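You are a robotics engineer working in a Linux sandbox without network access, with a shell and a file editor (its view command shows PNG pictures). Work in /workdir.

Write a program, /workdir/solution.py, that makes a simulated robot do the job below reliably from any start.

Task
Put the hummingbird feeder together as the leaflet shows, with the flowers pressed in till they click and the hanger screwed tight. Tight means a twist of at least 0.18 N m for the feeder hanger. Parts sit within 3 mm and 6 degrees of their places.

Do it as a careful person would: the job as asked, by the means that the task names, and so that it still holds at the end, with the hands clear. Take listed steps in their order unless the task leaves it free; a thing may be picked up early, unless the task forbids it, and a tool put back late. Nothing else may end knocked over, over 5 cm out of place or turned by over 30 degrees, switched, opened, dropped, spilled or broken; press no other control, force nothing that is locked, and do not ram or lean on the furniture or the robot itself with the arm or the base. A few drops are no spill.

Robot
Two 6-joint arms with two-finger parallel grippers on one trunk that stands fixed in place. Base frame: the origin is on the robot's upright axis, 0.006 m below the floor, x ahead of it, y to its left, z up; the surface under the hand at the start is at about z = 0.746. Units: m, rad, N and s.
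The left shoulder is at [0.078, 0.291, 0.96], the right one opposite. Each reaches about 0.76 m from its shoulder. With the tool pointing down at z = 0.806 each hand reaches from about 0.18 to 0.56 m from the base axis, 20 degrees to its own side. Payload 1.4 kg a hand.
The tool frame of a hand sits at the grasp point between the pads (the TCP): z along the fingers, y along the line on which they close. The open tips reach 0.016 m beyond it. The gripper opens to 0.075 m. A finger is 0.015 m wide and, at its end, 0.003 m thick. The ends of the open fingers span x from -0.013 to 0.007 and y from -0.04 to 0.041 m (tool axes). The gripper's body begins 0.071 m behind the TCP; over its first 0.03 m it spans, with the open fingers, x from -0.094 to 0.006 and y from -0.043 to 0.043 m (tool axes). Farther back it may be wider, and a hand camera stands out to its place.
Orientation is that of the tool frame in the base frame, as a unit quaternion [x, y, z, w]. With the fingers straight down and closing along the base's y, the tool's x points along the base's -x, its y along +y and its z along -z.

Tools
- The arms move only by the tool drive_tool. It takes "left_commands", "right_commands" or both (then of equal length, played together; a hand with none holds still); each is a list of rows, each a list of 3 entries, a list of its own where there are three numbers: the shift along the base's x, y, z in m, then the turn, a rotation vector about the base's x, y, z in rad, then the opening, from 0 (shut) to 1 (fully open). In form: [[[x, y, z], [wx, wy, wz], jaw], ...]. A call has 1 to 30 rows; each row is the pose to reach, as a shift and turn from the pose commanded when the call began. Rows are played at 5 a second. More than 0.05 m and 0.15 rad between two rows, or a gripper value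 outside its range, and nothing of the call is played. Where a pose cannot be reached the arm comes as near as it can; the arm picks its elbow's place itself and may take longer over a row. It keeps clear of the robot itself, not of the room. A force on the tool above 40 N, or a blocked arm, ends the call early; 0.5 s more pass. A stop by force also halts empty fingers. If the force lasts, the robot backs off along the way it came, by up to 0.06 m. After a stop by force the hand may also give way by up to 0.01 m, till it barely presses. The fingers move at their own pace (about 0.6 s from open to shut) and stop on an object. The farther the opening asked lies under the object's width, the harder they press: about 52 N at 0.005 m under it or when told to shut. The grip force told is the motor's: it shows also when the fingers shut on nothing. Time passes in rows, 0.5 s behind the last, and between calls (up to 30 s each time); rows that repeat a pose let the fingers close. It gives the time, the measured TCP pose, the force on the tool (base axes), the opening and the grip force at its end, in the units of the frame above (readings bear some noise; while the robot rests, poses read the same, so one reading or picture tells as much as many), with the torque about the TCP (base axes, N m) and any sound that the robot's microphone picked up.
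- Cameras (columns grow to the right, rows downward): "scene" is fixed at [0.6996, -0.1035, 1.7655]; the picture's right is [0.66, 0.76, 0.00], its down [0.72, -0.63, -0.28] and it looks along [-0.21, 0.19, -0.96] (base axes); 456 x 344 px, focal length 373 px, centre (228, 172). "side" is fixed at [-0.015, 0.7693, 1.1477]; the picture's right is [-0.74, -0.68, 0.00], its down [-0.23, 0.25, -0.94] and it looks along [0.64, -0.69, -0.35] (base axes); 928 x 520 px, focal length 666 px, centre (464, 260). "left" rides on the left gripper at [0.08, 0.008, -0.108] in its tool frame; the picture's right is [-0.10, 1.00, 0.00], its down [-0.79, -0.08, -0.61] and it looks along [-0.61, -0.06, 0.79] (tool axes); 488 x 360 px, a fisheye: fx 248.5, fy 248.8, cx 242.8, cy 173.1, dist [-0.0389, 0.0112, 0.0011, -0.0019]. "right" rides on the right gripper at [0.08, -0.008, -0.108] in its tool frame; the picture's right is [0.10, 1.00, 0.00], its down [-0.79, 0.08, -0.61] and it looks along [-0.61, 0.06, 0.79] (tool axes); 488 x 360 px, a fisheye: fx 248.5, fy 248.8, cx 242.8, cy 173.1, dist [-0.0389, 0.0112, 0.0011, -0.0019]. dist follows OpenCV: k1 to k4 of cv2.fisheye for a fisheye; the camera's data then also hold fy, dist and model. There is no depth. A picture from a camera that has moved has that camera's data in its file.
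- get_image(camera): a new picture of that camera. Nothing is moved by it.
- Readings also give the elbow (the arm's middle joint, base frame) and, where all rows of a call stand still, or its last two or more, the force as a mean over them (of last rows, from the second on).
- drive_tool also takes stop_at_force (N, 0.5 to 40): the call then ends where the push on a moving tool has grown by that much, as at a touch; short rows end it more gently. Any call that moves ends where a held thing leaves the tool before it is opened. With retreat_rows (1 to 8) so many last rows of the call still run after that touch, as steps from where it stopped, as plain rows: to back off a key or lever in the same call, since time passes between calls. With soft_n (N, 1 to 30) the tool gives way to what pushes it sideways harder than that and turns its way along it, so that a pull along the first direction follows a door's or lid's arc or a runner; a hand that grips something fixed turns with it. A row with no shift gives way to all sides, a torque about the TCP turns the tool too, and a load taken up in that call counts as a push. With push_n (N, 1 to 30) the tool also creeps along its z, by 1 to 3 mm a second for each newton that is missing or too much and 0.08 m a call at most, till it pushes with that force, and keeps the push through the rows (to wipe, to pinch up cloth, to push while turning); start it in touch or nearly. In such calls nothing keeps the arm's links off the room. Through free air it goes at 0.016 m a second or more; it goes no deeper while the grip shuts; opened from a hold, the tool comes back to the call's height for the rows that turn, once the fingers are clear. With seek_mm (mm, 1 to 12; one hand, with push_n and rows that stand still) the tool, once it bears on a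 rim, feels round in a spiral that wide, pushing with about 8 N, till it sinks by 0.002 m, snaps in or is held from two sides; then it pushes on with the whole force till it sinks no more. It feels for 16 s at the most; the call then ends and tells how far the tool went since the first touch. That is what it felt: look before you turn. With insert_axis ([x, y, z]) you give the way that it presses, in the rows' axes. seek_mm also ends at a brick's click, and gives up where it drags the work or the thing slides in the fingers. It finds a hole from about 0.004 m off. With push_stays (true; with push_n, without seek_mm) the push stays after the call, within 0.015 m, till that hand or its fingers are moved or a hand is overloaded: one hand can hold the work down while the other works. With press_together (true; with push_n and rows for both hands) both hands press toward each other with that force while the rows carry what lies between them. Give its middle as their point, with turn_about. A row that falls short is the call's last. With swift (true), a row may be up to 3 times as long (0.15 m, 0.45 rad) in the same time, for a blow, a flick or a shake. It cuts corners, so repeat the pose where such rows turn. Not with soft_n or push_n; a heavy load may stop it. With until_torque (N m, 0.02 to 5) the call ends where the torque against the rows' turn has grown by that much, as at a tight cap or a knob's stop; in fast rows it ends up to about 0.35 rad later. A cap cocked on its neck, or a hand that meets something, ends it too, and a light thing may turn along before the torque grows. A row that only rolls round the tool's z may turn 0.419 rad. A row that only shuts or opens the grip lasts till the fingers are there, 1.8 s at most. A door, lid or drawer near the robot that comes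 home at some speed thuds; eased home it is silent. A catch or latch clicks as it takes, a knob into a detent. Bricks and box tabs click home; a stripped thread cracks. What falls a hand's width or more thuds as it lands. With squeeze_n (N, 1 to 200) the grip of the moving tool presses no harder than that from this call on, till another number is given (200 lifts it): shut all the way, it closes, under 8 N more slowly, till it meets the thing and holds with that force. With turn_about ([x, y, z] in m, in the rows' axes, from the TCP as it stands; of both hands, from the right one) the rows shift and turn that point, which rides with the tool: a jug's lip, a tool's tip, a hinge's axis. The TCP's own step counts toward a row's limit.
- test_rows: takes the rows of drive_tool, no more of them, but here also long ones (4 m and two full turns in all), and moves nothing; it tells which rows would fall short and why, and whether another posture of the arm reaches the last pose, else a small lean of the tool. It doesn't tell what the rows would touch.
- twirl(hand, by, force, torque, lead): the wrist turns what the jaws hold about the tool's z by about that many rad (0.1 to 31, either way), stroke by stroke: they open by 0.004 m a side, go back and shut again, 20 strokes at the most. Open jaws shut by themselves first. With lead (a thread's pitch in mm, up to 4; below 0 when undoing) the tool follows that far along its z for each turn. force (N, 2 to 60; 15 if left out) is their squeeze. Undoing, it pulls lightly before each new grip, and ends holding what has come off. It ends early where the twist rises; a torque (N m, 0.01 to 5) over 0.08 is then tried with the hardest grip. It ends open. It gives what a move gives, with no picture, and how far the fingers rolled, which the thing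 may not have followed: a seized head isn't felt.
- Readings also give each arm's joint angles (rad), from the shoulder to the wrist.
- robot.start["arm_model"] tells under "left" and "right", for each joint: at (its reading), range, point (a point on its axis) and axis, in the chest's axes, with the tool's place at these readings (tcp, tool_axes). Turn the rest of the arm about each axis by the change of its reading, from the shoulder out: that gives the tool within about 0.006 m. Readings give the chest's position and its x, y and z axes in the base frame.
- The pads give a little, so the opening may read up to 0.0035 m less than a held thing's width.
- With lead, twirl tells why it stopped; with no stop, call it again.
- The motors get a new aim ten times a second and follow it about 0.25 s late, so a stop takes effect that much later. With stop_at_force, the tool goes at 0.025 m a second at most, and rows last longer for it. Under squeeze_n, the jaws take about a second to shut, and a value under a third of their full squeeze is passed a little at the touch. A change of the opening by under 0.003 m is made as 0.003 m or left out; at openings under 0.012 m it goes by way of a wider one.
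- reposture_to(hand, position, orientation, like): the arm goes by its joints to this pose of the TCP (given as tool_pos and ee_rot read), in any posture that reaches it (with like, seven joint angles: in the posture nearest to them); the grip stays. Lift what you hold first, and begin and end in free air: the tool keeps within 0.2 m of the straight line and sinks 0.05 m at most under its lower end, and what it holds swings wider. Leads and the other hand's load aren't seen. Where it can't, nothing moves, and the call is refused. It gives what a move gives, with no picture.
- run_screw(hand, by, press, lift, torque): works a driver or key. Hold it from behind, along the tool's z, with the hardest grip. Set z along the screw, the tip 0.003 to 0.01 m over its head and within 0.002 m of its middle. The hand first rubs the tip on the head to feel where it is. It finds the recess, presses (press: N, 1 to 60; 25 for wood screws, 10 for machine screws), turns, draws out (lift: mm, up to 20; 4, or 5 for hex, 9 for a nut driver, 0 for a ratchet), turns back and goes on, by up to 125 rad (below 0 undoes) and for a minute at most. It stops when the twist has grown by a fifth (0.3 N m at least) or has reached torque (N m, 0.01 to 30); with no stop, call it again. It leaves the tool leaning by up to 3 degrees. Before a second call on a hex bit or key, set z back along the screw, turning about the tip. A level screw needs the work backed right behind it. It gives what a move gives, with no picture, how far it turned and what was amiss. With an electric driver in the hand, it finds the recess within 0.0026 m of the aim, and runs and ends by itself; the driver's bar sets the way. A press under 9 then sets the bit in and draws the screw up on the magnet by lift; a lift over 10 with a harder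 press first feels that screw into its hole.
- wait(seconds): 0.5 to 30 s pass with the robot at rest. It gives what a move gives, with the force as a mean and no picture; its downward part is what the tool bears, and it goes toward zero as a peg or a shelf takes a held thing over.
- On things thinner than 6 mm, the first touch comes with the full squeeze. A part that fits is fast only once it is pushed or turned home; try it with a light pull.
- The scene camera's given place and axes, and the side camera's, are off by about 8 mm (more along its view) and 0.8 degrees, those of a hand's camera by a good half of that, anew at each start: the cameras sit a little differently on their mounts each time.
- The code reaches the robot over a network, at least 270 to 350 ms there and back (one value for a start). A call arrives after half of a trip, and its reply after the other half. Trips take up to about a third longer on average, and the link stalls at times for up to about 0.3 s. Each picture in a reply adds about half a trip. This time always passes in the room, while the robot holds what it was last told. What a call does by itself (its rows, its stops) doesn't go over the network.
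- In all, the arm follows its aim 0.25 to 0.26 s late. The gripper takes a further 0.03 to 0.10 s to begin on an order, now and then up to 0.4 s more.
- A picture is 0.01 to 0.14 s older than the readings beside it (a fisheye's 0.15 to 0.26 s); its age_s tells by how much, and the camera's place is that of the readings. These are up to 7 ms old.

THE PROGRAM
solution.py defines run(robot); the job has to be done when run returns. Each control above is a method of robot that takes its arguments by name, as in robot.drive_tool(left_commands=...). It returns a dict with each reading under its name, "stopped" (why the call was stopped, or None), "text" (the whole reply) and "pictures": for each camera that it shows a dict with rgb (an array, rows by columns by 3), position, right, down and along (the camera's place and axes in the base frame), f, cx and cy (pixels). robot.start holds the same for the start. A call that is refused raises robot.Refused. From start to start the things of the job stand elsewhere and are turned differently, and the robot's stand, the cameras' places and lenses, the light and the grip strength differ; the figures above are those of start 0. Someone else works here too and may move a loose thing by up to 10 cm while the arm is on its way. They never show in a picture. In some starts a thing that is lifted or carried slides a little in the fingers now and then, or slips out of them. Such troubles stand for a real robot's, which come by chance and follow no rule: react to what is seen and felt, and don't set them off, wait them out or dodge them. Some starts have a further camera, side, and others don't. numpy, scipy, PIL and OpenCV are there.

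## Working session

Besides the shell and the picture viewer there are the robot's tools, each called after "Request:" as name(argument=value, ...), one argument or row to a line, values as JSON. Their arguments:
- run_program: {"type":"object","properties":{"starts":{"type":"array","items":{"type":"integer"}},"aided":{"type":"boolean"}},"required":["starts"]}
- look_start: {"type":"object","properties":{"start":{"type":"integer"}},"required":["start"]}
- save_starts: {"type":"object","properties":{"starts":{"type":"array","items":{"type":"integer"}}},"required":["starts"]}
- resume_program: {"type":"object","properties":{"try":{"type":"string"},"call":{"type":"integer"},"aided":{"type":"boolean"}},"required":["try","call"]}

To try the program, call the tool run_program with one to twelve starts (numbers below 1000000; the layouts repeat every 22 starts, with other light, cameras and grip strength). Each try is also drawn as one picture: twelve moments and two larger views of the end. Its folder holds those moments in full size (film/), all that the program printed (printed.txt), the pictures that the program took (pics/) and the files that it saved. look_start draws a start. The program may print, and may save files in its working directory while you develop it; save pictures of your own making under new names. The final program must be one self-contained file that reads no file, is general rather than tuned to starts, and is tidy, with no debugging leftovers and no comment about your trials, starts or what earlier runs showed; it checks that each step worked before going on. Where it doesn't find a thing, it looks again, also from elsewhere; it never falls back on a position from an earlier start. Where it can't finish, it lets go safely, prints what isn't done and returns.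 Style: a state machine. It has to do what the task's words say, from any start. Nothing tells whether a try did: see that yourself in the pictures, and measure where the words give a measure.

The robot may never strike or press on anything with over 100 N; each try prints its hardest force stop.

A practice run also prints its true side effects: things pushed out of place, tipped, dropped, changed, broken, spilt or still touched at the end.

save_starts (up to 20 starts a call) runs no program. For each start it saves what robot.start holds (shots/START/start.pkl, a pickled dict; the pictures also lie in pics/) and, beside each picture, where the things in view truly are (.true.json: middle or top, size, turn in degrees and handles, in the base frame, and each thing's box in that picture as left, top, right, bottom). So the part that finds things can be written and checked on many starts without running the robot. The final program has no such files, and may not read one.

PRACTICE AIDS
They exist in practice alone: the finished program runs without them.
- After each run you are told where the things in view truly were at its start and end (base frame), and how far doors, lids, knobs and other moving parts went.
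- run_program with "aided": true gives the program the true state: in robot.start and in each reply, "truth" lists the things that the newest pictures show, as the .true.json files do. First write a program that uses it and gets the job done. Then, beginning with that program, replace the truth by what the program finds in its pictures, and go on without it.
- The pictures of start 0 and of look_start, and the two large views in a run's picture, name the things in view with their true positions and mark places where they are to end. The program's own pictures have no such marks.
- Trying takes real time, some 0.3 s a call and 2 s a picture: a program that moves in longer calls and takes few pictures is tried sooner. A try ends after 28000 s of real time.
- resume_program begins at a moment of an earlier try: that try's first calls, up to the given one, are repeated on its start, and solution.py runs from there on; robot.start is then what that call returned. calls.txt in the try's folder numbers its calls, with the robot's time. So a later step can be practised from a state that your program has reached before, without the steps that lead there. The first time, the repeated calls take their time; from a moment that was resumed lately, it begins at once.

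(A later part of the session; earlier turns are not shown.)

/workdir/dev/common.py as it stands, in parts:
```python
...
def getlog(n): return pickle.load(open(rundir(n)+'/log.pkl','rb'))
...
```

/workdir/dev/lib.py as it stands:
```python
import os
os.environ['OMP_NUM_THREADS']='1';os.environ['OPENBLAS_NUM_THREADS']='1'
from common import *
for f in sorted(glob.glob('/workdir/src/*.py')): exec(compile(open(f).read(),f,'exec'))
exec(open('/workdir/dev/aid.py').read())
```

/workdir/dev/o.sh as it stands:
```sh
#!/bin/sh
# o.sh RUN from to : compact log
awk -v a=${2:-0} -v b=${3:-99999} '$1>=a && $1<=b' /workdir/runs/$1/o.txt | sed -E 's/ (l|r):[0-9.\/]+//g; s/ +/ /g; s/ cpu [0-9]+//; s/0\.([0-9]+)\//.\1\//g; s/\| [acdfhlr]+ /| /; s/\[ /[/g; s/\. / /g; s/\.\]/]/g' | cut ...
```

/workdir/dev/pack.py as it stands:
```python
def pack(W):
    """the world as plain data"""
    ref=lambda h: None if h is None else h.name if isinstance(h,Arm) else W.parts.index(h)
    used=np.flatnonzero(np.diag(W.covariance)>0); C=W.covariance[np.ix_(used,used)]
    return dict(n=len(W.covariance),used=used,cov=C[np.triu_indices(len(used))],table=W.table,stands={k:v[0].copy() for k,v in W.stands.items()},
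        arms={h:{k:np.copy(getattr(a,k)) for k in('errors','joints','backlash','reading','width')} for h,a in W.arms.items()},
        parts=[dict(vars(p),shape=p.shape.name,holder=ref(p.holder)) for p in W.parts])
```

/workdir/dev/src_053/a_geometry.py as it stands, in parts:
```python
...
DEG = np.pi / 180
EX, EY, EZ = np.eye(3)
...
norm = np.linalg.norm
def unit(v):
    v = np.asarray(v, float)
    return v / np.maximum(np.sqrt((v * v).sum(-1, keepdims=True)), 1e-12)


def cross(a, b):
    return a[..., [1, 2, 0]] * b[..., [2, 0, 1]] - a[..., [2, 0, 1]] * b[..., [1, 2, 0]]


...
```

Request:
run_program(
  starts=[8019,8020,8021,8022,8023,8024,8025,8026,8027,8028,8029,8032],
  aided=true,
)

```text
start 8019: the program ran to its end; ended at 770 s after 409 calls; force stops 0; side effects: none; picture: runs/054_start8019/film.png
truly, at the start (base frame, m): feeder dish middle [0.486, 0.085, 0.774], turned -35.0 degrees; feeder cover middle [0.387, 0.342, 0.749], turned 4.0 degrees; ant guard middle [0.596, -0.156, 0.741], turned -139.0 degrees; feeder flower middle [0.379, -0.096, 0.745], turned 47.0 degrees; feeder flower middle [0.607, -0.233, 0.745], turned -19.0 degrees; feeder flower middle [0.38, -0.403, 0.745], turned -6.0 degrees; feeder flower middle [0.282, -0.193, 0.745], turned -132.0 degrees; feeder flower middle [0.536, -0.289, 0.745], turned 36.0 degrees; feeder hanger middle [0.5, -0.12, 0.743], turned -167.0 degrees
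truly, at the end (base frame, m): feeder dish middle [0.329, 0.049, 0.774], turned -66.0 degrees; feeder cover middle [0.33, 0.049, 0.772], turned -66.0 degrees; ant guard middle [0.329, 0.049, 0.795], turned -112.0 degrees; feeder flower middle [0.375, 0.053, 0.768], turned 39.0 degrees; feeder flower middle [0.348, 0.007, 0.768], turned 51.0 degrees; feeder flower middle [0.339, 0.093, 0.768], turned 47.0 degrees; feeder flower middle [0.296, 0.019, 0.768], turned -167.0 degrees; feeder flower middle [0.291, 0.071, 0.768], turned 45.0 degrees; feeder hanger middle [0.329, 0.049, 0.84], turned -45.0 degrees
The feeder is put together.

start 8020: the program ran to its end; ended at 939 s after 455 calls; force stops 0; side effects: none; picture: runs/054_start8020/film.png
truly, at the start (base frame, m): feeder dish middle [0.685, 0.126, 0.777], turned -5.0 degrees; feeder cover middle [0.489, 0.373, 0.752], turned -136.0 degrees; ant guard middle [0.518, 0.099, 0.745], turned -79.0 degrees; feeder flower middle [0.41, 0.121, 0.748], turned -156.0 degrees; feeder flower middle [0.724, -0.211, 0.748], turned 90.0 degrees; feeder flower middle [0.583, -0.004, 0.748], turned 111.0 degrees; feeder flower middle [0.42, -0.314, 0.748], turned -95.0 degrees; feeder flower middle [0.362, 0.009, 0.748], turned -116.0 degrees; feeder hanger middle [0.621, -0.079, 0.746], turned -14.0 degrees
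truly, at the end (base frame, m): feeder dish middle [0.307, -0.144, 0.777], turned -105.0 degrees; feeder cover middle [0.307, -0.143, 0.775], turned 79.0 degrees; ant guard middle [0.306, -0.144, 0.799], turned -163.0 degrees; feeder flower middle [0.315, -0.099, 0.771], turned 116.0 degrees; feeder flower middle [0.267, -0.121, 0.771], turned 81.0 degrees; feeder flower middle [0.274, -0.174, 0.771], turned 86.0 degrees; feeder flower middle [0.326, -0.184, 0.771], turned -125.0 degrees; feeder flower middle [0.351, -0.137, 0.771], turned 170.0 degrees; feeder hanger middle [0.307, -0.144, 0.843], turned -3.0 degrees
The feeder is put together.

start 8021: the program ran to its end; ended at 821 s after 435 calls; force stops 0; side effects: none; picture: runs/054_start8021/film.png
truly, at the start (base frame, m): feeder dish middle [0.574, 0.073, 0.779], turned 76.0 degrees; feeder cover middle [0.542, 0.38, 0.754], turned 9.0 degrees; ant guard middle [0.647, -0.104, 0.747], turned 154.0 degrees; feeder flower middle [0.382, -0.315, 0.75], turned -26.0 degrees; feeder flower middle [0.541, -0.231, 0.75], turned -59.0 degrees; feeder flower middle [0.29, -0.068, 0.75], turned -152.0 degrees; feeder flower middle [0.403, 0.021, 0.75], turned 157.0 degrees; feeder flower middle [0.293, 0.052, 0.75], turned 147.0 degrees; feeder hanger middle [0.296, -0.307, 0.748], turned 18.0 degrees
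truly, at the end (base frame, m): feeder dish middle [0.333, 0.171, 0.779], turned 58.0 degrees; feeder cover middle [0.333, 0.171, 0.777], turned -48.0 degrees; ant guard middle [0.333, 0.171, 0.801], turned 180.0 degrees; feeder flower middle [0.31, 0.132, 0.773], turned 16.0 degrees; feeder flower middle [0.289, 0.181, 0.773], turned 20.0 degrees; feeder flower middle [0.363, 0.137, 0.773], turned -125.0 degrees; feeder flower middle [0.329, 0.216, 0.773], turned 155.0 degrees; feeder flower middle [0.374, 0.189, 0.773], turned 175.0 degrees; feeder hanger middle [0.333, 0.171, 0.845], turned -101.0 degrees
The feeder is put together.

start 8022: the program ran to its end; ended at 916 s after 458 calls; force stops 0; side effects: none; picture: runs/054_start8022/film.png
truly, at the start (base frame, m): feeder dish middle [0.421, 0.16, 0.785], turned -107.0 degrees; feeder cover middle [0.558, 0.37, 0.76], turned -74.0 degrees; ant guard middle [0.59, 0.0, 0.753], turned 169.0 degrees; feeder flower middle [0.329, -0.178, 0.756], turned 128.0 degrees; feeder flower middle [0.516, -0.157, 0.756], turned -64.0 degrees; feeder flower middle [0.421, -0.151, 0.756], turned 31.0 degrees; feeder flower middle [0.348, -0.118, 0.756], turned -50.0 degrees; feeder flower middle [0.547, -0.213, 0.756], turned 85.0 degrees; feeder hanger middle [0.345, -0.03, 0.754], turned -67.0 degrees
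truly, at the end (base frame, m): feeder dish middle [0.302, 0.133, 0.785], turned -143.0 degrees; feeder cover middle [0.302, 0.133, 0.783], turned -157.0 degrees; ant guard middle [0.302, 0.133, 0.807], turned 161.0 degrees; feeder flower middle [0.26, 0.115, 0.779], turned 125.0 degrees; feeder flower middle [0.273, 0.167, 0.779], turned 20.0 degrees; feeder flower middle [0.346, 0.122, 0.779], turned 42.0 degrees; feeder flower middle [0.306, 0.088, 0.779], turned -52.0 degrees; feeder flower middle [0.325, 0.171, 0.779], turned 154.0 degrees; feeder hanger middle [0.302, 0.133, 0.851], turned -82.0 degrees
approach: no way to take up the flower
The feeder is put together.

start 8023: the program ran to its end; ended at 1324 s after 597 calls; force stops 0; side effects: none; picture: runs/054_start8023/film.png
truly, at the start (base frame, m): feeder dish middle [0.419, 0.133, 0.773], turned 15.0 degrees; feeder cover middle [0.55, 0.345, 0.748], turned 14.0 degrees; ant guard middle [0.688, -0.037, 0.741], turned 162.0 degrees; feeder flower middle [0.382, -0.221, 0.744], turned -13.0 degrees; feeder flower middle [0.618, 0.095, 0.744], turned 92.0 degrees; feeder flower middle [0.575, 0.04, 0.744], turned -37.0 degrees; feeder flower middle [0.361, -0.077, 0.744], turned -150.0 degrees; feeder flower middle [0.545, -0.22, 0.744], turned -132.0 degrees; feeder hanger middle [0.342, -0.274, 0.742], turned -119.0 degrees
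truly, at the end (base frame, m): feeder dish middle [0.405, 0.136, 0.773], turned -2.0 degrees; feeder cover middle [0.405, 0.137, 0.771], turned -36.0 degrees; ant guard middle [0.404, 0.136, 0.795], turned -176.0 degrees; feeder flower middle [0.36, 0.137, 0.768], turned 17.0 degrees; feeder flower middle [0.39, 0.094, 0.768], turned 27.0 degrees; feeder flower middle [0.391, 0.18, 0.768], turned -48.0 degrees; feeder flower middle [0.441, 0.11, 0.768], turned -153.0 degrees; feeder flower middle [0.441, 0.163, 0.768], turned 27.0 degrees; feeder hanger middle [0.405, 0.136, 0.84], turned 75.0 degrees
set_down: stopped in row 4 (right hand): the held thing left the tool; the commanded pose is now the measured one
set_down: stopped in row 9 (right hand): the held thing left the tool; the commanded pose is now the measured one
The feeder is put together.

start 8024: the program ran to its end; ended at 905 s after 478 calls; force stops 0; side effects: none; picture: runs/054_start8024/film.png
truly, at the start (base frame, m): feeder dish middle [0.487, 0.082, 0.789], turned 23.0 degrees; feeder cover middle [0.515, 0.315, 0.764], turned 15.0 degrees; ant guard middle [0.581, -0.082, 0.757], turned 104.0 degrees; feeder flower middle [0.377, -0.167, 0.76], turned 53.0 degrees; feeder flower middle [0.459, -0.239, 0.758], turned -67.0 degrees; feeder flower middle [0.313, -0.227, 0.76], turned 6.0 degrees; feeder flower middle [0.68, -0.274, 0.76], turned 143.0 degrees; feeder flower middle [0.649, -0.06, 0.76], turned -1.0 degrees; feeder hanger middle [0.566, -0.24, 0.758], turned 31.0 degrees
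truly, at the end (base frame, m): feeder dish middle [0.302, 0.011, 0.789], turned -20.0 degrees; feeder cover middle [0.302, 0.011, 0.787], turned -65.0 degrees; ant guard middle [0.302, 0.012, 0.811], turned 116.0 degrees; feeder flower middle [0.263, 0.033, 0.784], turned -11.0 degrees; feeder flower middle [0.347, 0.016, 0.784], turned -37.0 degrees; feeder flower middle [0.269, -0.019, 0.784], turned -29.0 degrees; feeder flower middle [0.321, -0.03, 0.784], turned -145.0 degrees; feeder flower middle [0.311, 0.055, 0.784], turned 41.0 degrees; feeder hanger middle [0.302, 0.011, 0.856], turned -51.0 degrees
The feeder is put together.

start 8025: the program ran to its end; ended at 792 s after 425 calls; force stops 0; side effects: none; picture: runs/054_start8025/film.png
truly, at the start (base frame, m): feeder dish middle [0.563, 0.185, 0.78], turned -30.0 degrees; feeder cover middle [0.419, 0.446, 0.755], turned -113.0 degrees; ant guard middle [0.622, -0.024, 0.748], turned -77.0 degrees; feeder flower middle [0.407, 0.056, 0.751], turned 144.0 degrees; feeder flower middle [0.398, 0.171, 0.751], turned 140.0 degrees; feeder flower middle [0.376, 0.268, 0.751], turned -106.0 degrees; feeder flower middle [0.299, 0.199, 0.751], turned -27.0 degrees; feeder flower middle [0.638, -0.243, 0.751], turned 25.0 degrees; feeder hanger middle [0.445, -0.184, 0.749], turned 126.0 degrees
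truly, at the end (base frame, m): feeder dish middle [0.334, -0.106, 0.78], turned -82.0 degrees; feeder cover middle [0.335, -0.106, 0.778], turned -158.0 degrees; ant guard middle [0.335, -0.106, 0.802], turned -134.0 degrees; feeder flower middle [0.293, -0.123, 0.775], turned 156.0 degrees; feeder flower middle [0.338, -0.151, 0.775], turned 106.0 degrees; feeder flower middle [0.378, -0.117, 0.775], turned -142.0 degrees; feeder flower middle [0.306, -0.071, 0.775], turned -19.0 degrees; feeder flower middle [0.359, -0.068, 0.775], turned 95.0 degrees; feeder hanger middle [0.334, -0.106, 0.847], turned 147.0 degrees
The feeder is put together.

start 8026: the program ran to its end; ended at 927 s after 471 calls; force stops 0; side effects: none; picture: runs/054_start8026/film.png
truly, at the start (base frame, m): feeder dish middle [0.574, 0.061, 0.776], turned 177.0 degrees; feeder cover middle [0.557, 0.329, 0.751], turned 72.0 degrees; ant guard middle [0.63, -0.232, 0.744], turned -109.0 degrees; feeder flower middle [0.536, -0.264, 0.747], turned 139.0 degrees; feeder flower middle [0.404, -0.255, 0.747], turned 161.0 degrees; feeder flower middle [0.593, -0.303, 0.747], turned 15.0 degrees; feeder flower middle [0.489, -0.115, 0.747], turned 118.0 degrees; feeder flower middle [0.346, 0.037, 0.747], turned -130.0 degrees; feeder hanger middle [0.369, -0.351, 0.745], turned -66.0 degrees
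truly, at the end (base frame, m): feeder dish middle [0.302, -0.11, 0.776], turned 105.0 degrees; feeder cover middle [0.302, -0.11, 0.774], turned -21.0 degrees; ant guard middle [0.302, -0.11, 0.798], turned -107.0 degrees; feeder flower middle [0.3, -0.155, 0.77], turned 41.0 degrees; feeder flower middle [0.344, -0.126, 0.77], turned 137.0 degrees; feeder flower middle [0.259, -0.122, 0.77], turned 32.0 degrees; feeder flower middle [0.33, -0.075, 0.77], turned 105.0 degrees; feeder flower middle [0.278, -0.072, 0.77], turned 177.0 degrees; feeder hanger middle [0.302, -0.11, 0.842], turned -64.0 degrees
approach: the flower is not where it was
The feeder is put together.

start 8027: the program ran to its end; ended at 859 s after 444 calls; force stops 0; side effects: none; picture: runs/054_start8027/film.png
truly, at the start (base frame, m): feeder dish middle [0.603, -0.033, 0.771], turned -104.0 degrees; feeder cover middle [0.5, 0.343, 0.746], turned -65.0 degrees; ant guard middle [0.383, -0.265, 0.739], turned 103.0 degrees; feeder flower middle [0.574, 0.163, 0.742], turned -14.0 degrees; feeder flower middle [0.567, 0.209, 0.742], turned -1.0 degrees; feeder flower middle [0.271, -0.124, 0.742], turned 162.0 degrees; feeder flower middle [0.369, -0.141, 0.742], turned 112.0 degrees; feeder flower middle [0.395, 0.181, 0.742], turned 174.0 degrees; feeder hanger middle [0.607, -0.263, 0.74], turned 26.0 degrees
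truly, at the end (base frame, m): feeder dish middle [0.311, 0.072, 0.771], turned -97.0 degrees; feeder cover middle [0.31, 0.072, 0.769], turned -141.0 degrees; ant guard middle [0.31, 0.072, 0.793], turned 140.0 degrees; feeder flower middle [0.272, 0.096, 0.766], turned -95.0 degrees; feeder flower middle [0.322, 0.116, 0.766], turned -57.0 degrees; feeder flower middle [0.326, 0.03, 0.766], turned 165.0 degrees; feeder flower middle [0.275, 0.044, 0.766], turned 117.0 degrees; feeder flower middle [0.355, 0.075, 0.766], turned 150.0 degrees; feeder hanger middle [0.311, 0.072, 0.838], turned -168.0 degrees
The feeder is put together.

start 8028: the program ran to its end; ended at 926 s after 483 calls; force stops 0; side effects: none; picture: runs/054_start8028/film.png
truly, at the start (base frame, m): feeder dish middle [0.417, 0.178, 0.779], turned 2.0 degrees; feeder cover middle [0.656, 0.352, 0.754], turned -119.0 degrees; ant guard middle [0.567, 0.186, 0.747], turned -101.0 degrees; feeder flower middle [0.588, 0.048, 0.75], turned 155.0 degrees; feeder flower middle [0.424, -0.055, 0.75], turned 122.0 degrees; feeder flower middle [0.375, 0.03, 0.75], turned -137.0 degrees; feeder flower middle [0.725, 0.02, 0.75], turned 61.0 degrees; feeder flower middle [0.492, -0.039, 0.75], turned -17.0 degrees; feeder hanger middle [0.425, -0.18, 0.748], turned -120.0 degrees
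truly, at the end (base frame, m): feeder dish middle [0.406, 0.178, 0.779], turned -41.0 degrees; feeder cover middle [0.406, 0.177, 0.777], turned 176.0 degrees; ant guard middle [0.406, 0.178, 0.801], turned -144.0 degrees; feeder flower middle [0.395, 0.221, 0.773], turned 130.0 degrees; feeder flower middle [0.389, 0.136, 0.773], turned 91.0 degrees; feeder flower middle [0.44, 0.148, 0.773], turned -149.0 degrees; feeder flower middle [0.444, 0.201, 0.773], turned 153.0 degrees; feeder flower middle [0.361, 0.18, 0.773], turned -27.0 degrees; feeder hanger middle [0.406, 0.178, 0.845], turned -42.0 degrees
The feeder is put together.

start 8029: the program ran to its end; ended at 1510 s after 805 calls; force stops 1, the hardest at 159 N; side effects: none; picture: runs/054_start8029/film.png
truly, at the start (base frame, m): feeder dish middle [0.468, 0.117, 0.789], turned -115.0 degrees; feeder cover middle [0.599, 0.413, 0.764], turned 0.0 degrees; ant guard middle [0.637, 0.166, 0.757], turned 71.0 degrees; feeder flower middle [0.482, -0.19, 0.76], turned -94.0 degrees; feeder flower middle [0.304, 0.077, 0.76], turned -52.0 degrees; feeder flower middle [0.657, 0.086, 0.76], turned -156.0 degrees; feeder flower middle [0.515, -0.079, 0.76], turned -4.0 degrees; feeder flower middle [0.36, -0.209, 0.76], turned -129.0 degrees; feeder hanger middle [0.476, -0.313, 0.758], turned -120.0 degrees
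truly, at the end (base frame, m): feeder dish middle [0.384, -0.047, 0.797], turned -48.0 degrees; feeder cover middle [0.383, -0.047, 0.794], turned 24.0 degrees; ant guard middle [0.4, -0.051, 0.819], turned -97.0 degrees; feeder flower middle [0.425, -0.028, 0.796], turned 49.0 degrees; feeder flower middle [0.379, -0.002, 0.789], turned 35.0 degrees; feeder flower middle [0.361, -0.086, 0.788], turned -111.0 degrees; feeder flower middle [0.414, -0.08, 0.795], turned 108.0 degrees; feeder flower middle [0.34, -0.037, 0.785], turned -3.0 degrees; feeder hanger middle [0.476, -0.313, 0.758], turned -120.0 degrees
press: stopped in row 1 (left hand): the force on the tool passed its limit at 159 N (the readings are from after the stop); the commanded pose is now the measured one
approach: the dish is not where it was
approach: the dish is not where it was
approach: the dish is not where it was
approach: the dish is not where it was
insert: the feeder is not where it was
insert: the feeder is not where it was
insert: the feeder is not where it was
insert: the feeder is not where it was
insert: the feeder is not where it was
insert: the feeder is not where it was
insert: the feeder is not where it was
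insert: the feeder is not where it was
insert: the feeder is not where it was
insert: the feeder has shifted
insert: the feeder is not where it was
insert: the feeder is not where it was
insert: the feeder is not where it was
insert: the feeder is not where it was
insert: the feeder is not where it was
insert: the feeder is not where it was
insert: the feeder is not where it was
insert: the feeder is not where it was
insert: the feeder is not where it was
insert: the feeder is not where it was
Not done: ant guard, hanger

start 8032: the program ran to its end; ended at 948 s after 489 calls; force stops 0; side effects: none; picture: runs/054_start8032/film.png
truly, at the start (base frame, m): feeder dish middle [0.49, -0.049, 0.776], turned 84.0 degrees; feeder cover middle [0.557, 0.22, 0.751], turned -96.0 degrees; ant guard middle [0.575, -0.434, 0.744], turned 156.0 degrees; feeder flower middle [0.518, -0.185, 0.747], turned -112.0 degrees; feeder flower middle [0.433, -0.416, 0.747], turned 87.0 degrees; feeder flower middle [0.744, -0.135, 0.747], turned -86.0 degrees; feeder flower middle [0.361, -0.205, 0.747], turned -26.0 degrees; feeder flower middle [0.746, -0.068, 0.747], turned -141.0 degrees; feeder hanger middle [0.598, -0.282, 0.745], turned -10.0 degrees
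truly, at the end (base frame, m): feeder dish middle [0.333, -0.045, 0.776], turned 76.0 degrees; feeder cover middle [0.332, -0.045, 0.774], turned -159.0 degrees; ant guard middle [0.333, -0.045, 0.797], turned -169.0 degrees; feeder flower middle [0.291, -0.062, 0.77], turned -167.0 degrees; feeder flower middle [0.376, -0.057, 0.77], turned 123.0 degrees; feeder flower middle [0.304, -0.011, 0.77], turned 82.0 degrees; feeder flower middle [0.357, -0.007, 0.77], turned -21.0 degrees; feeder flower middle [0.335, -0.09, 0.77], turned -158.0 degrees; feeder hanger middle [0.333, -0.045, 0.842], turned 10.0 degrees
grasp: the flower is not between the fingers
The feeder is put together.
```

```bash
cd /workdir/dev; n=$(grep "SETBACK press" ../runs/054_start8029/o.txt | cut -d' ' -f1); ./o.sh 054_start8029 $((n-22)) $((n+14)); python3 - <<E
from snap import *
L=getlog('054_start8029')
for i in range($n-7,$n+3):
    c,a,r=L[i][:3]
    if c!='drive_tool': print(i,c); continue
    rows=a.get('left_commands') or a['right_commands']
    print(i,len(rows),np.round(np.array(rows[0][0])*1e3,1),np.round(np.array(rows[-1][0])*1e3,1),np.round(np.array(rows[-1][1])*1e3),'t',r['t'],r['left_tool_pos'],r['left_wrist_force'],r['left_moment'],r['left_grip_width'],r['left_grasp_force'],r.get('heard'),r['left_joint angles'])
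print(L[$n][2]['text'])
E
```

```text
255 shut [21.8] 51.9
257 look l78 a80 F84 | [653 88 788] t2 e[-5 2 -0] T0
257 == CARRY flower t 457
257 goal l [268 -39 795] y-75 p45 t0 r0 g20 c2.5 INSERT
257 == INSERT flower t 457
259 scout left d69 c74 r78 F70 f85 f67 f72 h58 | miss [271 -41 819] t0 e[-5 0 -1] T2
261 look d63 c72 r82 F67 f78 f75 h47! | [268 -40 797] t1 e[-5 0 -1] T2
264 look d63 c71 r81 F72 f81 f80 h44! | [267 -39 796] t1 e[-5 -1 -1] T2
266 push 0 dev [0.9 -1.1 1.9] F [0 -1 0] M -0.02
267 push 2 dev [-3.2 4.5 -3.9] F [0 0 -1] M -0.02
268 push 0 dev [-2.2 2.2 -1.7] F [0 1 0] M -0.01
270 == VERIFY flower t 479
271 look d69 c66 r79 F89 f89 f67 f76 h57 | [265 -37 783] t0 e[-6 -1 -2] T0
271 == PRESS flower t 479
274 push 0 dev [0.2 -1.4 1.6] F [0 0 1] M -0.02
275 push 7 dev [0.1 -1.3 -0.4] F [0 1 8] M 0.01 snap
276 push 0 dev [-0.4 -1.5 0.7] F [-0 0 0] M 0.02 snap
277 !! SETBACK press stopped in row 1 (left hand): the force on the tool passed its limit a
277 == RECOVER flower t 492
278 push 0 dev [-0.7 1.7 -3.3] F [0 0 -0] M 0.01
281 adopt? flower 0.79 [329 -29 791] 1
281 scout left d5! r17! c7! F0! f15! f0! f35! f0! f93 | miss [265 -37 783] t0 e[-75 0 -2] T8
281 == SEARCH flower t 497
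281 known a[633 167 755] t0 e[-4 1 -2] T0; h[470 -313 757] t102 e[-6 0 -1] T102; f[265 -37 783] t0 e[-75 0 -2] T8; f[332 -32 790] t8 e[-8 5 5] T8
281 == CHOOSE flower t 497
282 adopt? dish 0.86 [381 -46 787] 0
282 scout scene l76 r66 d87 c86 a79 f0! f51 f30! f45! F66 | miss [335 -39 783] t1 e[-5 -2 -2] T8
282 == APPROACH dish t 497
285 scout right l89 D28! r67 c32! f38! f93 f0! f60! f30! f39! a77 | miss [380 -46 788] t0 e[-4 1 -9] T8
285 !! SETBACK approach the dish is not where it was
285 pick dish r [380 -46 813] y45 p25 t0 r0 g20 c0.1
285 == RECOVER dish t 512
286 push 0 dev [1.2 1.5 -0.2] F [-1 -0 0] M -0.01
290 scout left D31! r56 c41! f77 f82 f0! f32! f65 f22! h74 | miss [378 -47 789] t0 e[-6 -0 -8] T8
290 == SEARCH dish t 528
290 known a[632 168 756] t0 e[-5 2 -1] T0; h[470 -312 757] t102 e[-6 1 -1] T102; f[333 -38 784] t1 e[-7 -1 -1] T8; f[334 -37 783] t8 e[-6 0 -2] T8
290 == CHOOSE dish t 528
291 adopt? dish 0.80 [381 -46 788] 0
291 scout scene l77 r73 D80 a80 | miss [381 -46 788] t0 e[-3 1 -9] T8
291 == APPROACH dish t 528
270 6 [ 0.6 -0.6  5.6] [ 3.1 -0.6 30.5] [ -7. -15.  -1.] t 479.3 [0.2774, -0.0277, 0.8234] [0.6, 0.1, 0.2] [-0.01, 0.04, 0.02] 0.0438 0.1 None [0.897, 0.297, 0.0, 2.293, -0.12, 1.276, -0.337]
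271 get_image
272 8 [-4.9  4.  -4. ] [-3.5 -0.7  7.2] [504. 132. -13.] t 483.4 [0.2772, -0.0302, 0.8353] [-1.1, 1.0, -0.3] [-0.01, 0.03, 0.01] 0.0075 0.1 None [0.986, 0.555, 0.0, 1.682, 0.707, 1.473, -0.349]
273 6 [-0.2 -0.2 -1.9] [ -0.9  -1.1 -15.1] [-2. -3.  0.] t 485.4 [0.2762, -0.0315, 0.8224] [0.2, -0.2, 0.6] [0.0, 0.01, -0.02] 0.0075 0.0 None [0.991, 0.572, 0.0, 1.71, 0.653, 1.48, -0.346]
274 6 [-0.2  0.2 -1. ] [-0.3  0.1 -9.4] [2. 2. 1.] t 487.4 [0.2757, -0.0322, 0.8135] [0.1, 0.1, 0.9] [0.03, 0.04, -0.02] 0.0075 0.0 None [0.995, 0.59, 0.0, 1.724, 0.623, 1.48, -0.344]
275 4 [-1.8  2.8 -4.2] [ -7.4  11.4 -16.4] [48. 31. -1.] t 489.1 [0.2756, -0.0321, 0.8115] [0.3, 0.8, 8.2] [-0.02, -0.02, 0.01] 0.0075 0.1 snap [0.997, 0.597, 0.0, 1.721, 0.625, 1.484, -0.342]
276 4 [ 1.9 -2.9  4. ] [  7.4 -11.4  16.4] [-48. -31.   1.] t 490.8 [0.2751, -0.0323, 0.8126] [-0.3, 0.4, 0.0] [-0.06, -0.02, 0.02] 0.0075 0.1 None [0.997, 0.597, 0.0, 1.716, 0.632, 1.484, -0.342]
277 7 [ 0.  -0.2  4.6] [ 0.2 -2.2 36.8] [-8. -8.  2.] t 491.8 [0.2773, -0.0354, 0.8267] [-1.0, 0.4, -0.6] [0.04, 0.0, -0.01] 0.0075 0.0 None [0.997, 0.571, 0.0, 1.698, 0.658, 1.485, -0.339]
278 4 [ 0.8 -1.4  1.5] [ 0.8 -1.4  1.5] [-6. -3. -0.] t 493.4 [0.2765, -0.0337, 0.8234] [0.4, 0.0, 0.1] [0.02, -0.04, 0.01] 0.0075 0.1 None [0.995, 0.576, 0.0, 1.703, 0.656, 1.485, -0.339]
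279 1 [0. 0. 0.] [0. 0. 0.] [0. 0. 0.] t 494.7 [0.2763, -0.0336, 0.8232] [0.4, -0.8, 0.6] [0.02, 0.03, 0.02] 0.0355 0.1 None [0.997, 0.576, 0.0, 1.703, 0.656, 1.485, -0.339]
t: 491.8
left_tool_pos: [0.2773, -0.0354, 0.8267]
left_ee_rot: [0.619, 0.777, -0.075, 0.089]
left_wrist_force: [-1.0, 0.4, -0.6]
left_moment: [0.04, 0.0, -0.01]
left_grip_width: 0.0075
left_grasp_force: 0.0
left_joint angles: [0.997, 0.571, 0.0, 1.698, 0.658, 1.485, -0.339]
left_elbow: [0.1479, 0.1639, 1.1821]
right_tool_pos: [0.268, -0.3024, 0.9952]
right_ee_rot: [0.022, 0.978, -0.022, 0.204]
right_wrist_force: [0.1, 0.7, 0.3]
right_moment: [0.02, -0.02, 0.0]
right_grip_width: 0.06
right_grasp_force: 0.0
right_joint angles: [0.026, -0.459, 0.0, 2.126, 1.066, 1.634, 0.058]
right_elbow: [-0.037, -0.303, 1.1971]
left joints allow a turn about the tool's z of: [1.745, -2.443]
chest position: [-0.0001, 0.0001, 0.9599]
chest axes: [[1.0, 0.0, -0.0001], [0.0, 1.0, 0.0], [0.0001, 0.0, 1.0]]
stops so far: 1, the hardest at 159 N
stopped in row 1 (left hand): the force on the tool passed its limit at 159 N (the readings are from after the stop); the commanded pose is now the measured one
```

View /workdir/runs/054_start8029/film.png

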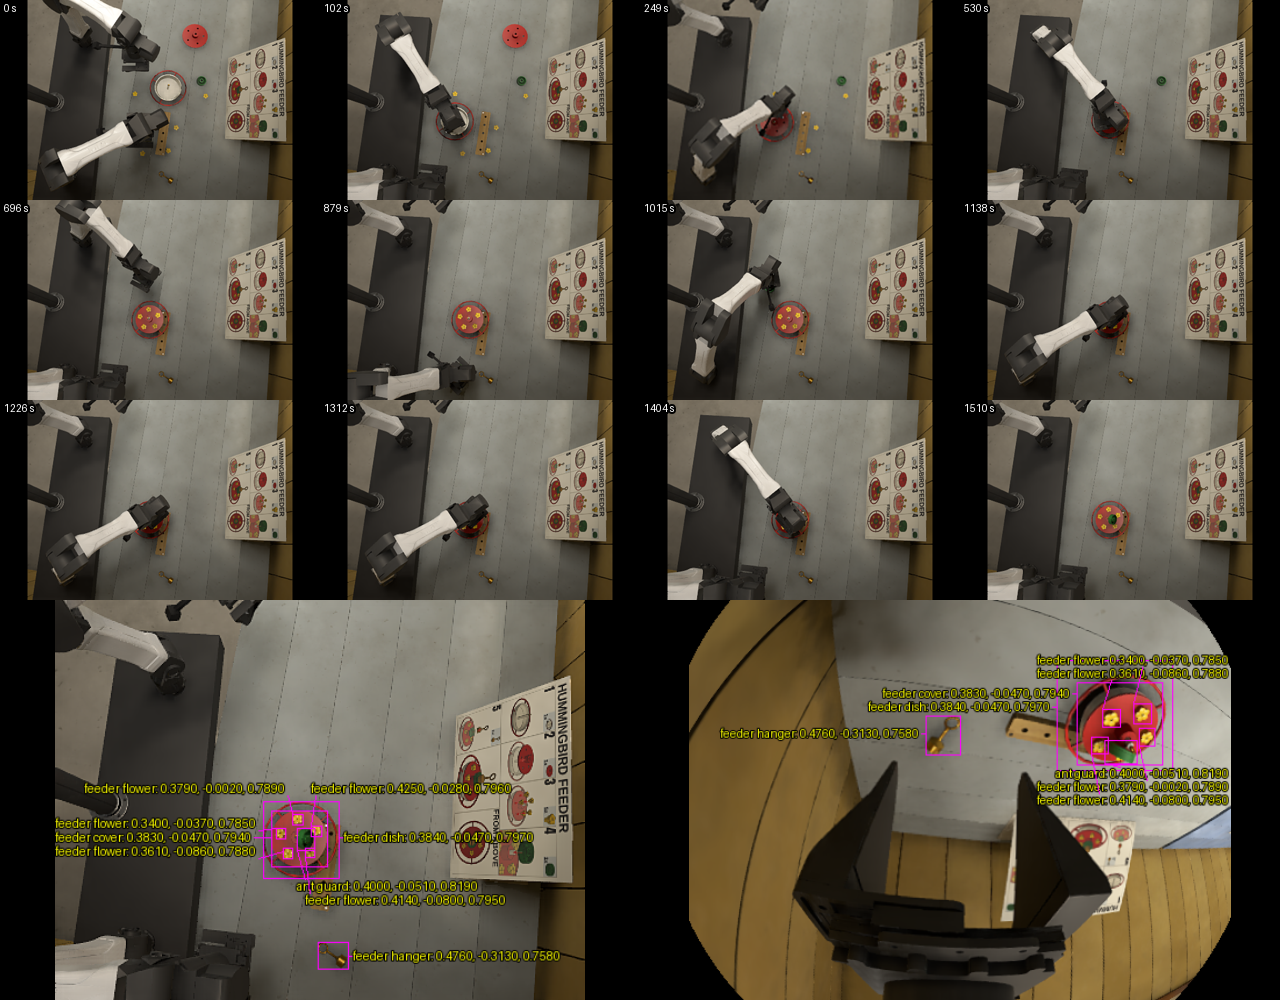

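```bash
cd /workdir/dev && grep -h SPIKE ../runs/052*/o.txt | cut -c1-220; cat > t56.py <<'E'
from snap import *
for run in ['054_start8029','051_start49']+[os.path.basename(d) for d in glob.glob('/workdir/runs/052*')]:
    L=getlog(run)
    for n,(c,a,r,*_) in enumerate(L):
        if c=='drive_tool' and isinstance(r,dict) and r.get('stopped') and ('force' in r['stopped'] or 'push' in r['stopped'] or 'touch' in r['stopped']):
            h='left' if 'left_commands' in a else 'right'
            def tr(rng):
                for i in rng:
                    T=L[i][2].get('truth') if isinstance(L[i][2],dict) else None
                    if T and any(t['name']=='feeder dish' for t in T): return i,T
                return None,None
            i0,T0=tr(range(n-1,0,-1)); i1,T1=tr(range(n,len(L)))
            p=L[n-1][2]; R=Rotation.from_quat(p[h+'_ee_rot']).as_matrix(); tip=np.array(p[h+'_tool_pos'])+R@[.006,0,.016]
            F=np.stack([unit(cross(R[:,1],EZ)),R[:,1],EZ],1)
            d0=[t for t in T0 if t['name']=='feeder dish'][0]
            print(run,n,h,r['stopped'][:90]); print('  pitch',round(np.arccos(-R[2,2])/DEG),'joints',p[h+'_joint angles'],'dish from tip',((np.array(d0['centre'])-tip)@F*1e3).round(),'flowers',[((np.array(t['centre'])-tip)@F*1e3).round().tolist() for t in T0 if t['name']=='feeder flower' and norm(np.array(t['centre'])-tip)<.07])
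            if T1: d1=[t for t in T1 if t['name']=='feeder dish'][0]; print('  jump',((np.array(d1['centre'])-d0['centre'])@F*1e3).round(),'yaw',d1['yaw']-d0['yaw'],'tilt',d1['tilt'],'tool moved',((np.array(r[h+'_tool_pos'])-p[h+'_tool_pos'])@F*1e3).round(1),'dt',round(r['t']-p['t'],1),r.get('heard'),i0,i1)
E
python3 t56.py; ls ../runs | grep -E "^04[5-7]"
```

```text
207 SPIKE (0, 15) [0.0] stopped in row 17 (left hand): the force on the tool passed its limit at 121 N (the readings are from after th [1.0 1.4 0.0] [-0.1 -0.1  0.2]
325 SPIKE (0, 30) [0.0] stopped in row 5 (left hand): the force on the tool passed its limit at 40 N (the readings are from after the  [-1.9 -0.4 0.0] [ 0.8 -0.1  0.3]
054_start8029 277 left stopped in row 1 (left hand): the force on the tool passed its limit at 159 N (the reading
  pitch 12 joints [0.997, 0.597, 0.0, 1.716, 0.632, 1.484, -0.342] dish from tip [42. 22. -7.] flowers [[6.0, -5.0, -12.0], [57.0, -21.0, -12.0], [6.0, 48.0, -12.0]]
  jump [-2. 81.  9.] yaw 98.0 tilt 9 tool moved [ 3.5  1.2 14.1] dt 1.0 None 276 277
051_start49 202 left stopped in row 2 (left hand): the force on the tool passed its limit at 40 N (the readings
  pitch 18 joints [0.049, 0.166, 0.0, 2.41, 0.429, 1.855, 1.068] dish from tip [ 33. -27.  -7.] flowers [[-3.0, -0.0, -11.0]]
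  jump [-4. -3.  0.] yaw -6.0 tilt 0 tool moved [-0.   0.8  0.2] dt 1.3 None 201 202
  File "/workdir/dev/t56.py", line 3, in <module>
    L=getlog(run)
  File "/workdir/dev/common.py", line 17, in getlog
    def getlog(n): return pickle.load(open(rundir(n)+'/log.pkl','rb'))
                                      ~~~~^^^^^^^^^^^^^^^^^^^^^^^^^^^
FileNotFoundError: [Errno 2] No such file or directory: '/workdir/runs/052_start49/log.pkl'
```

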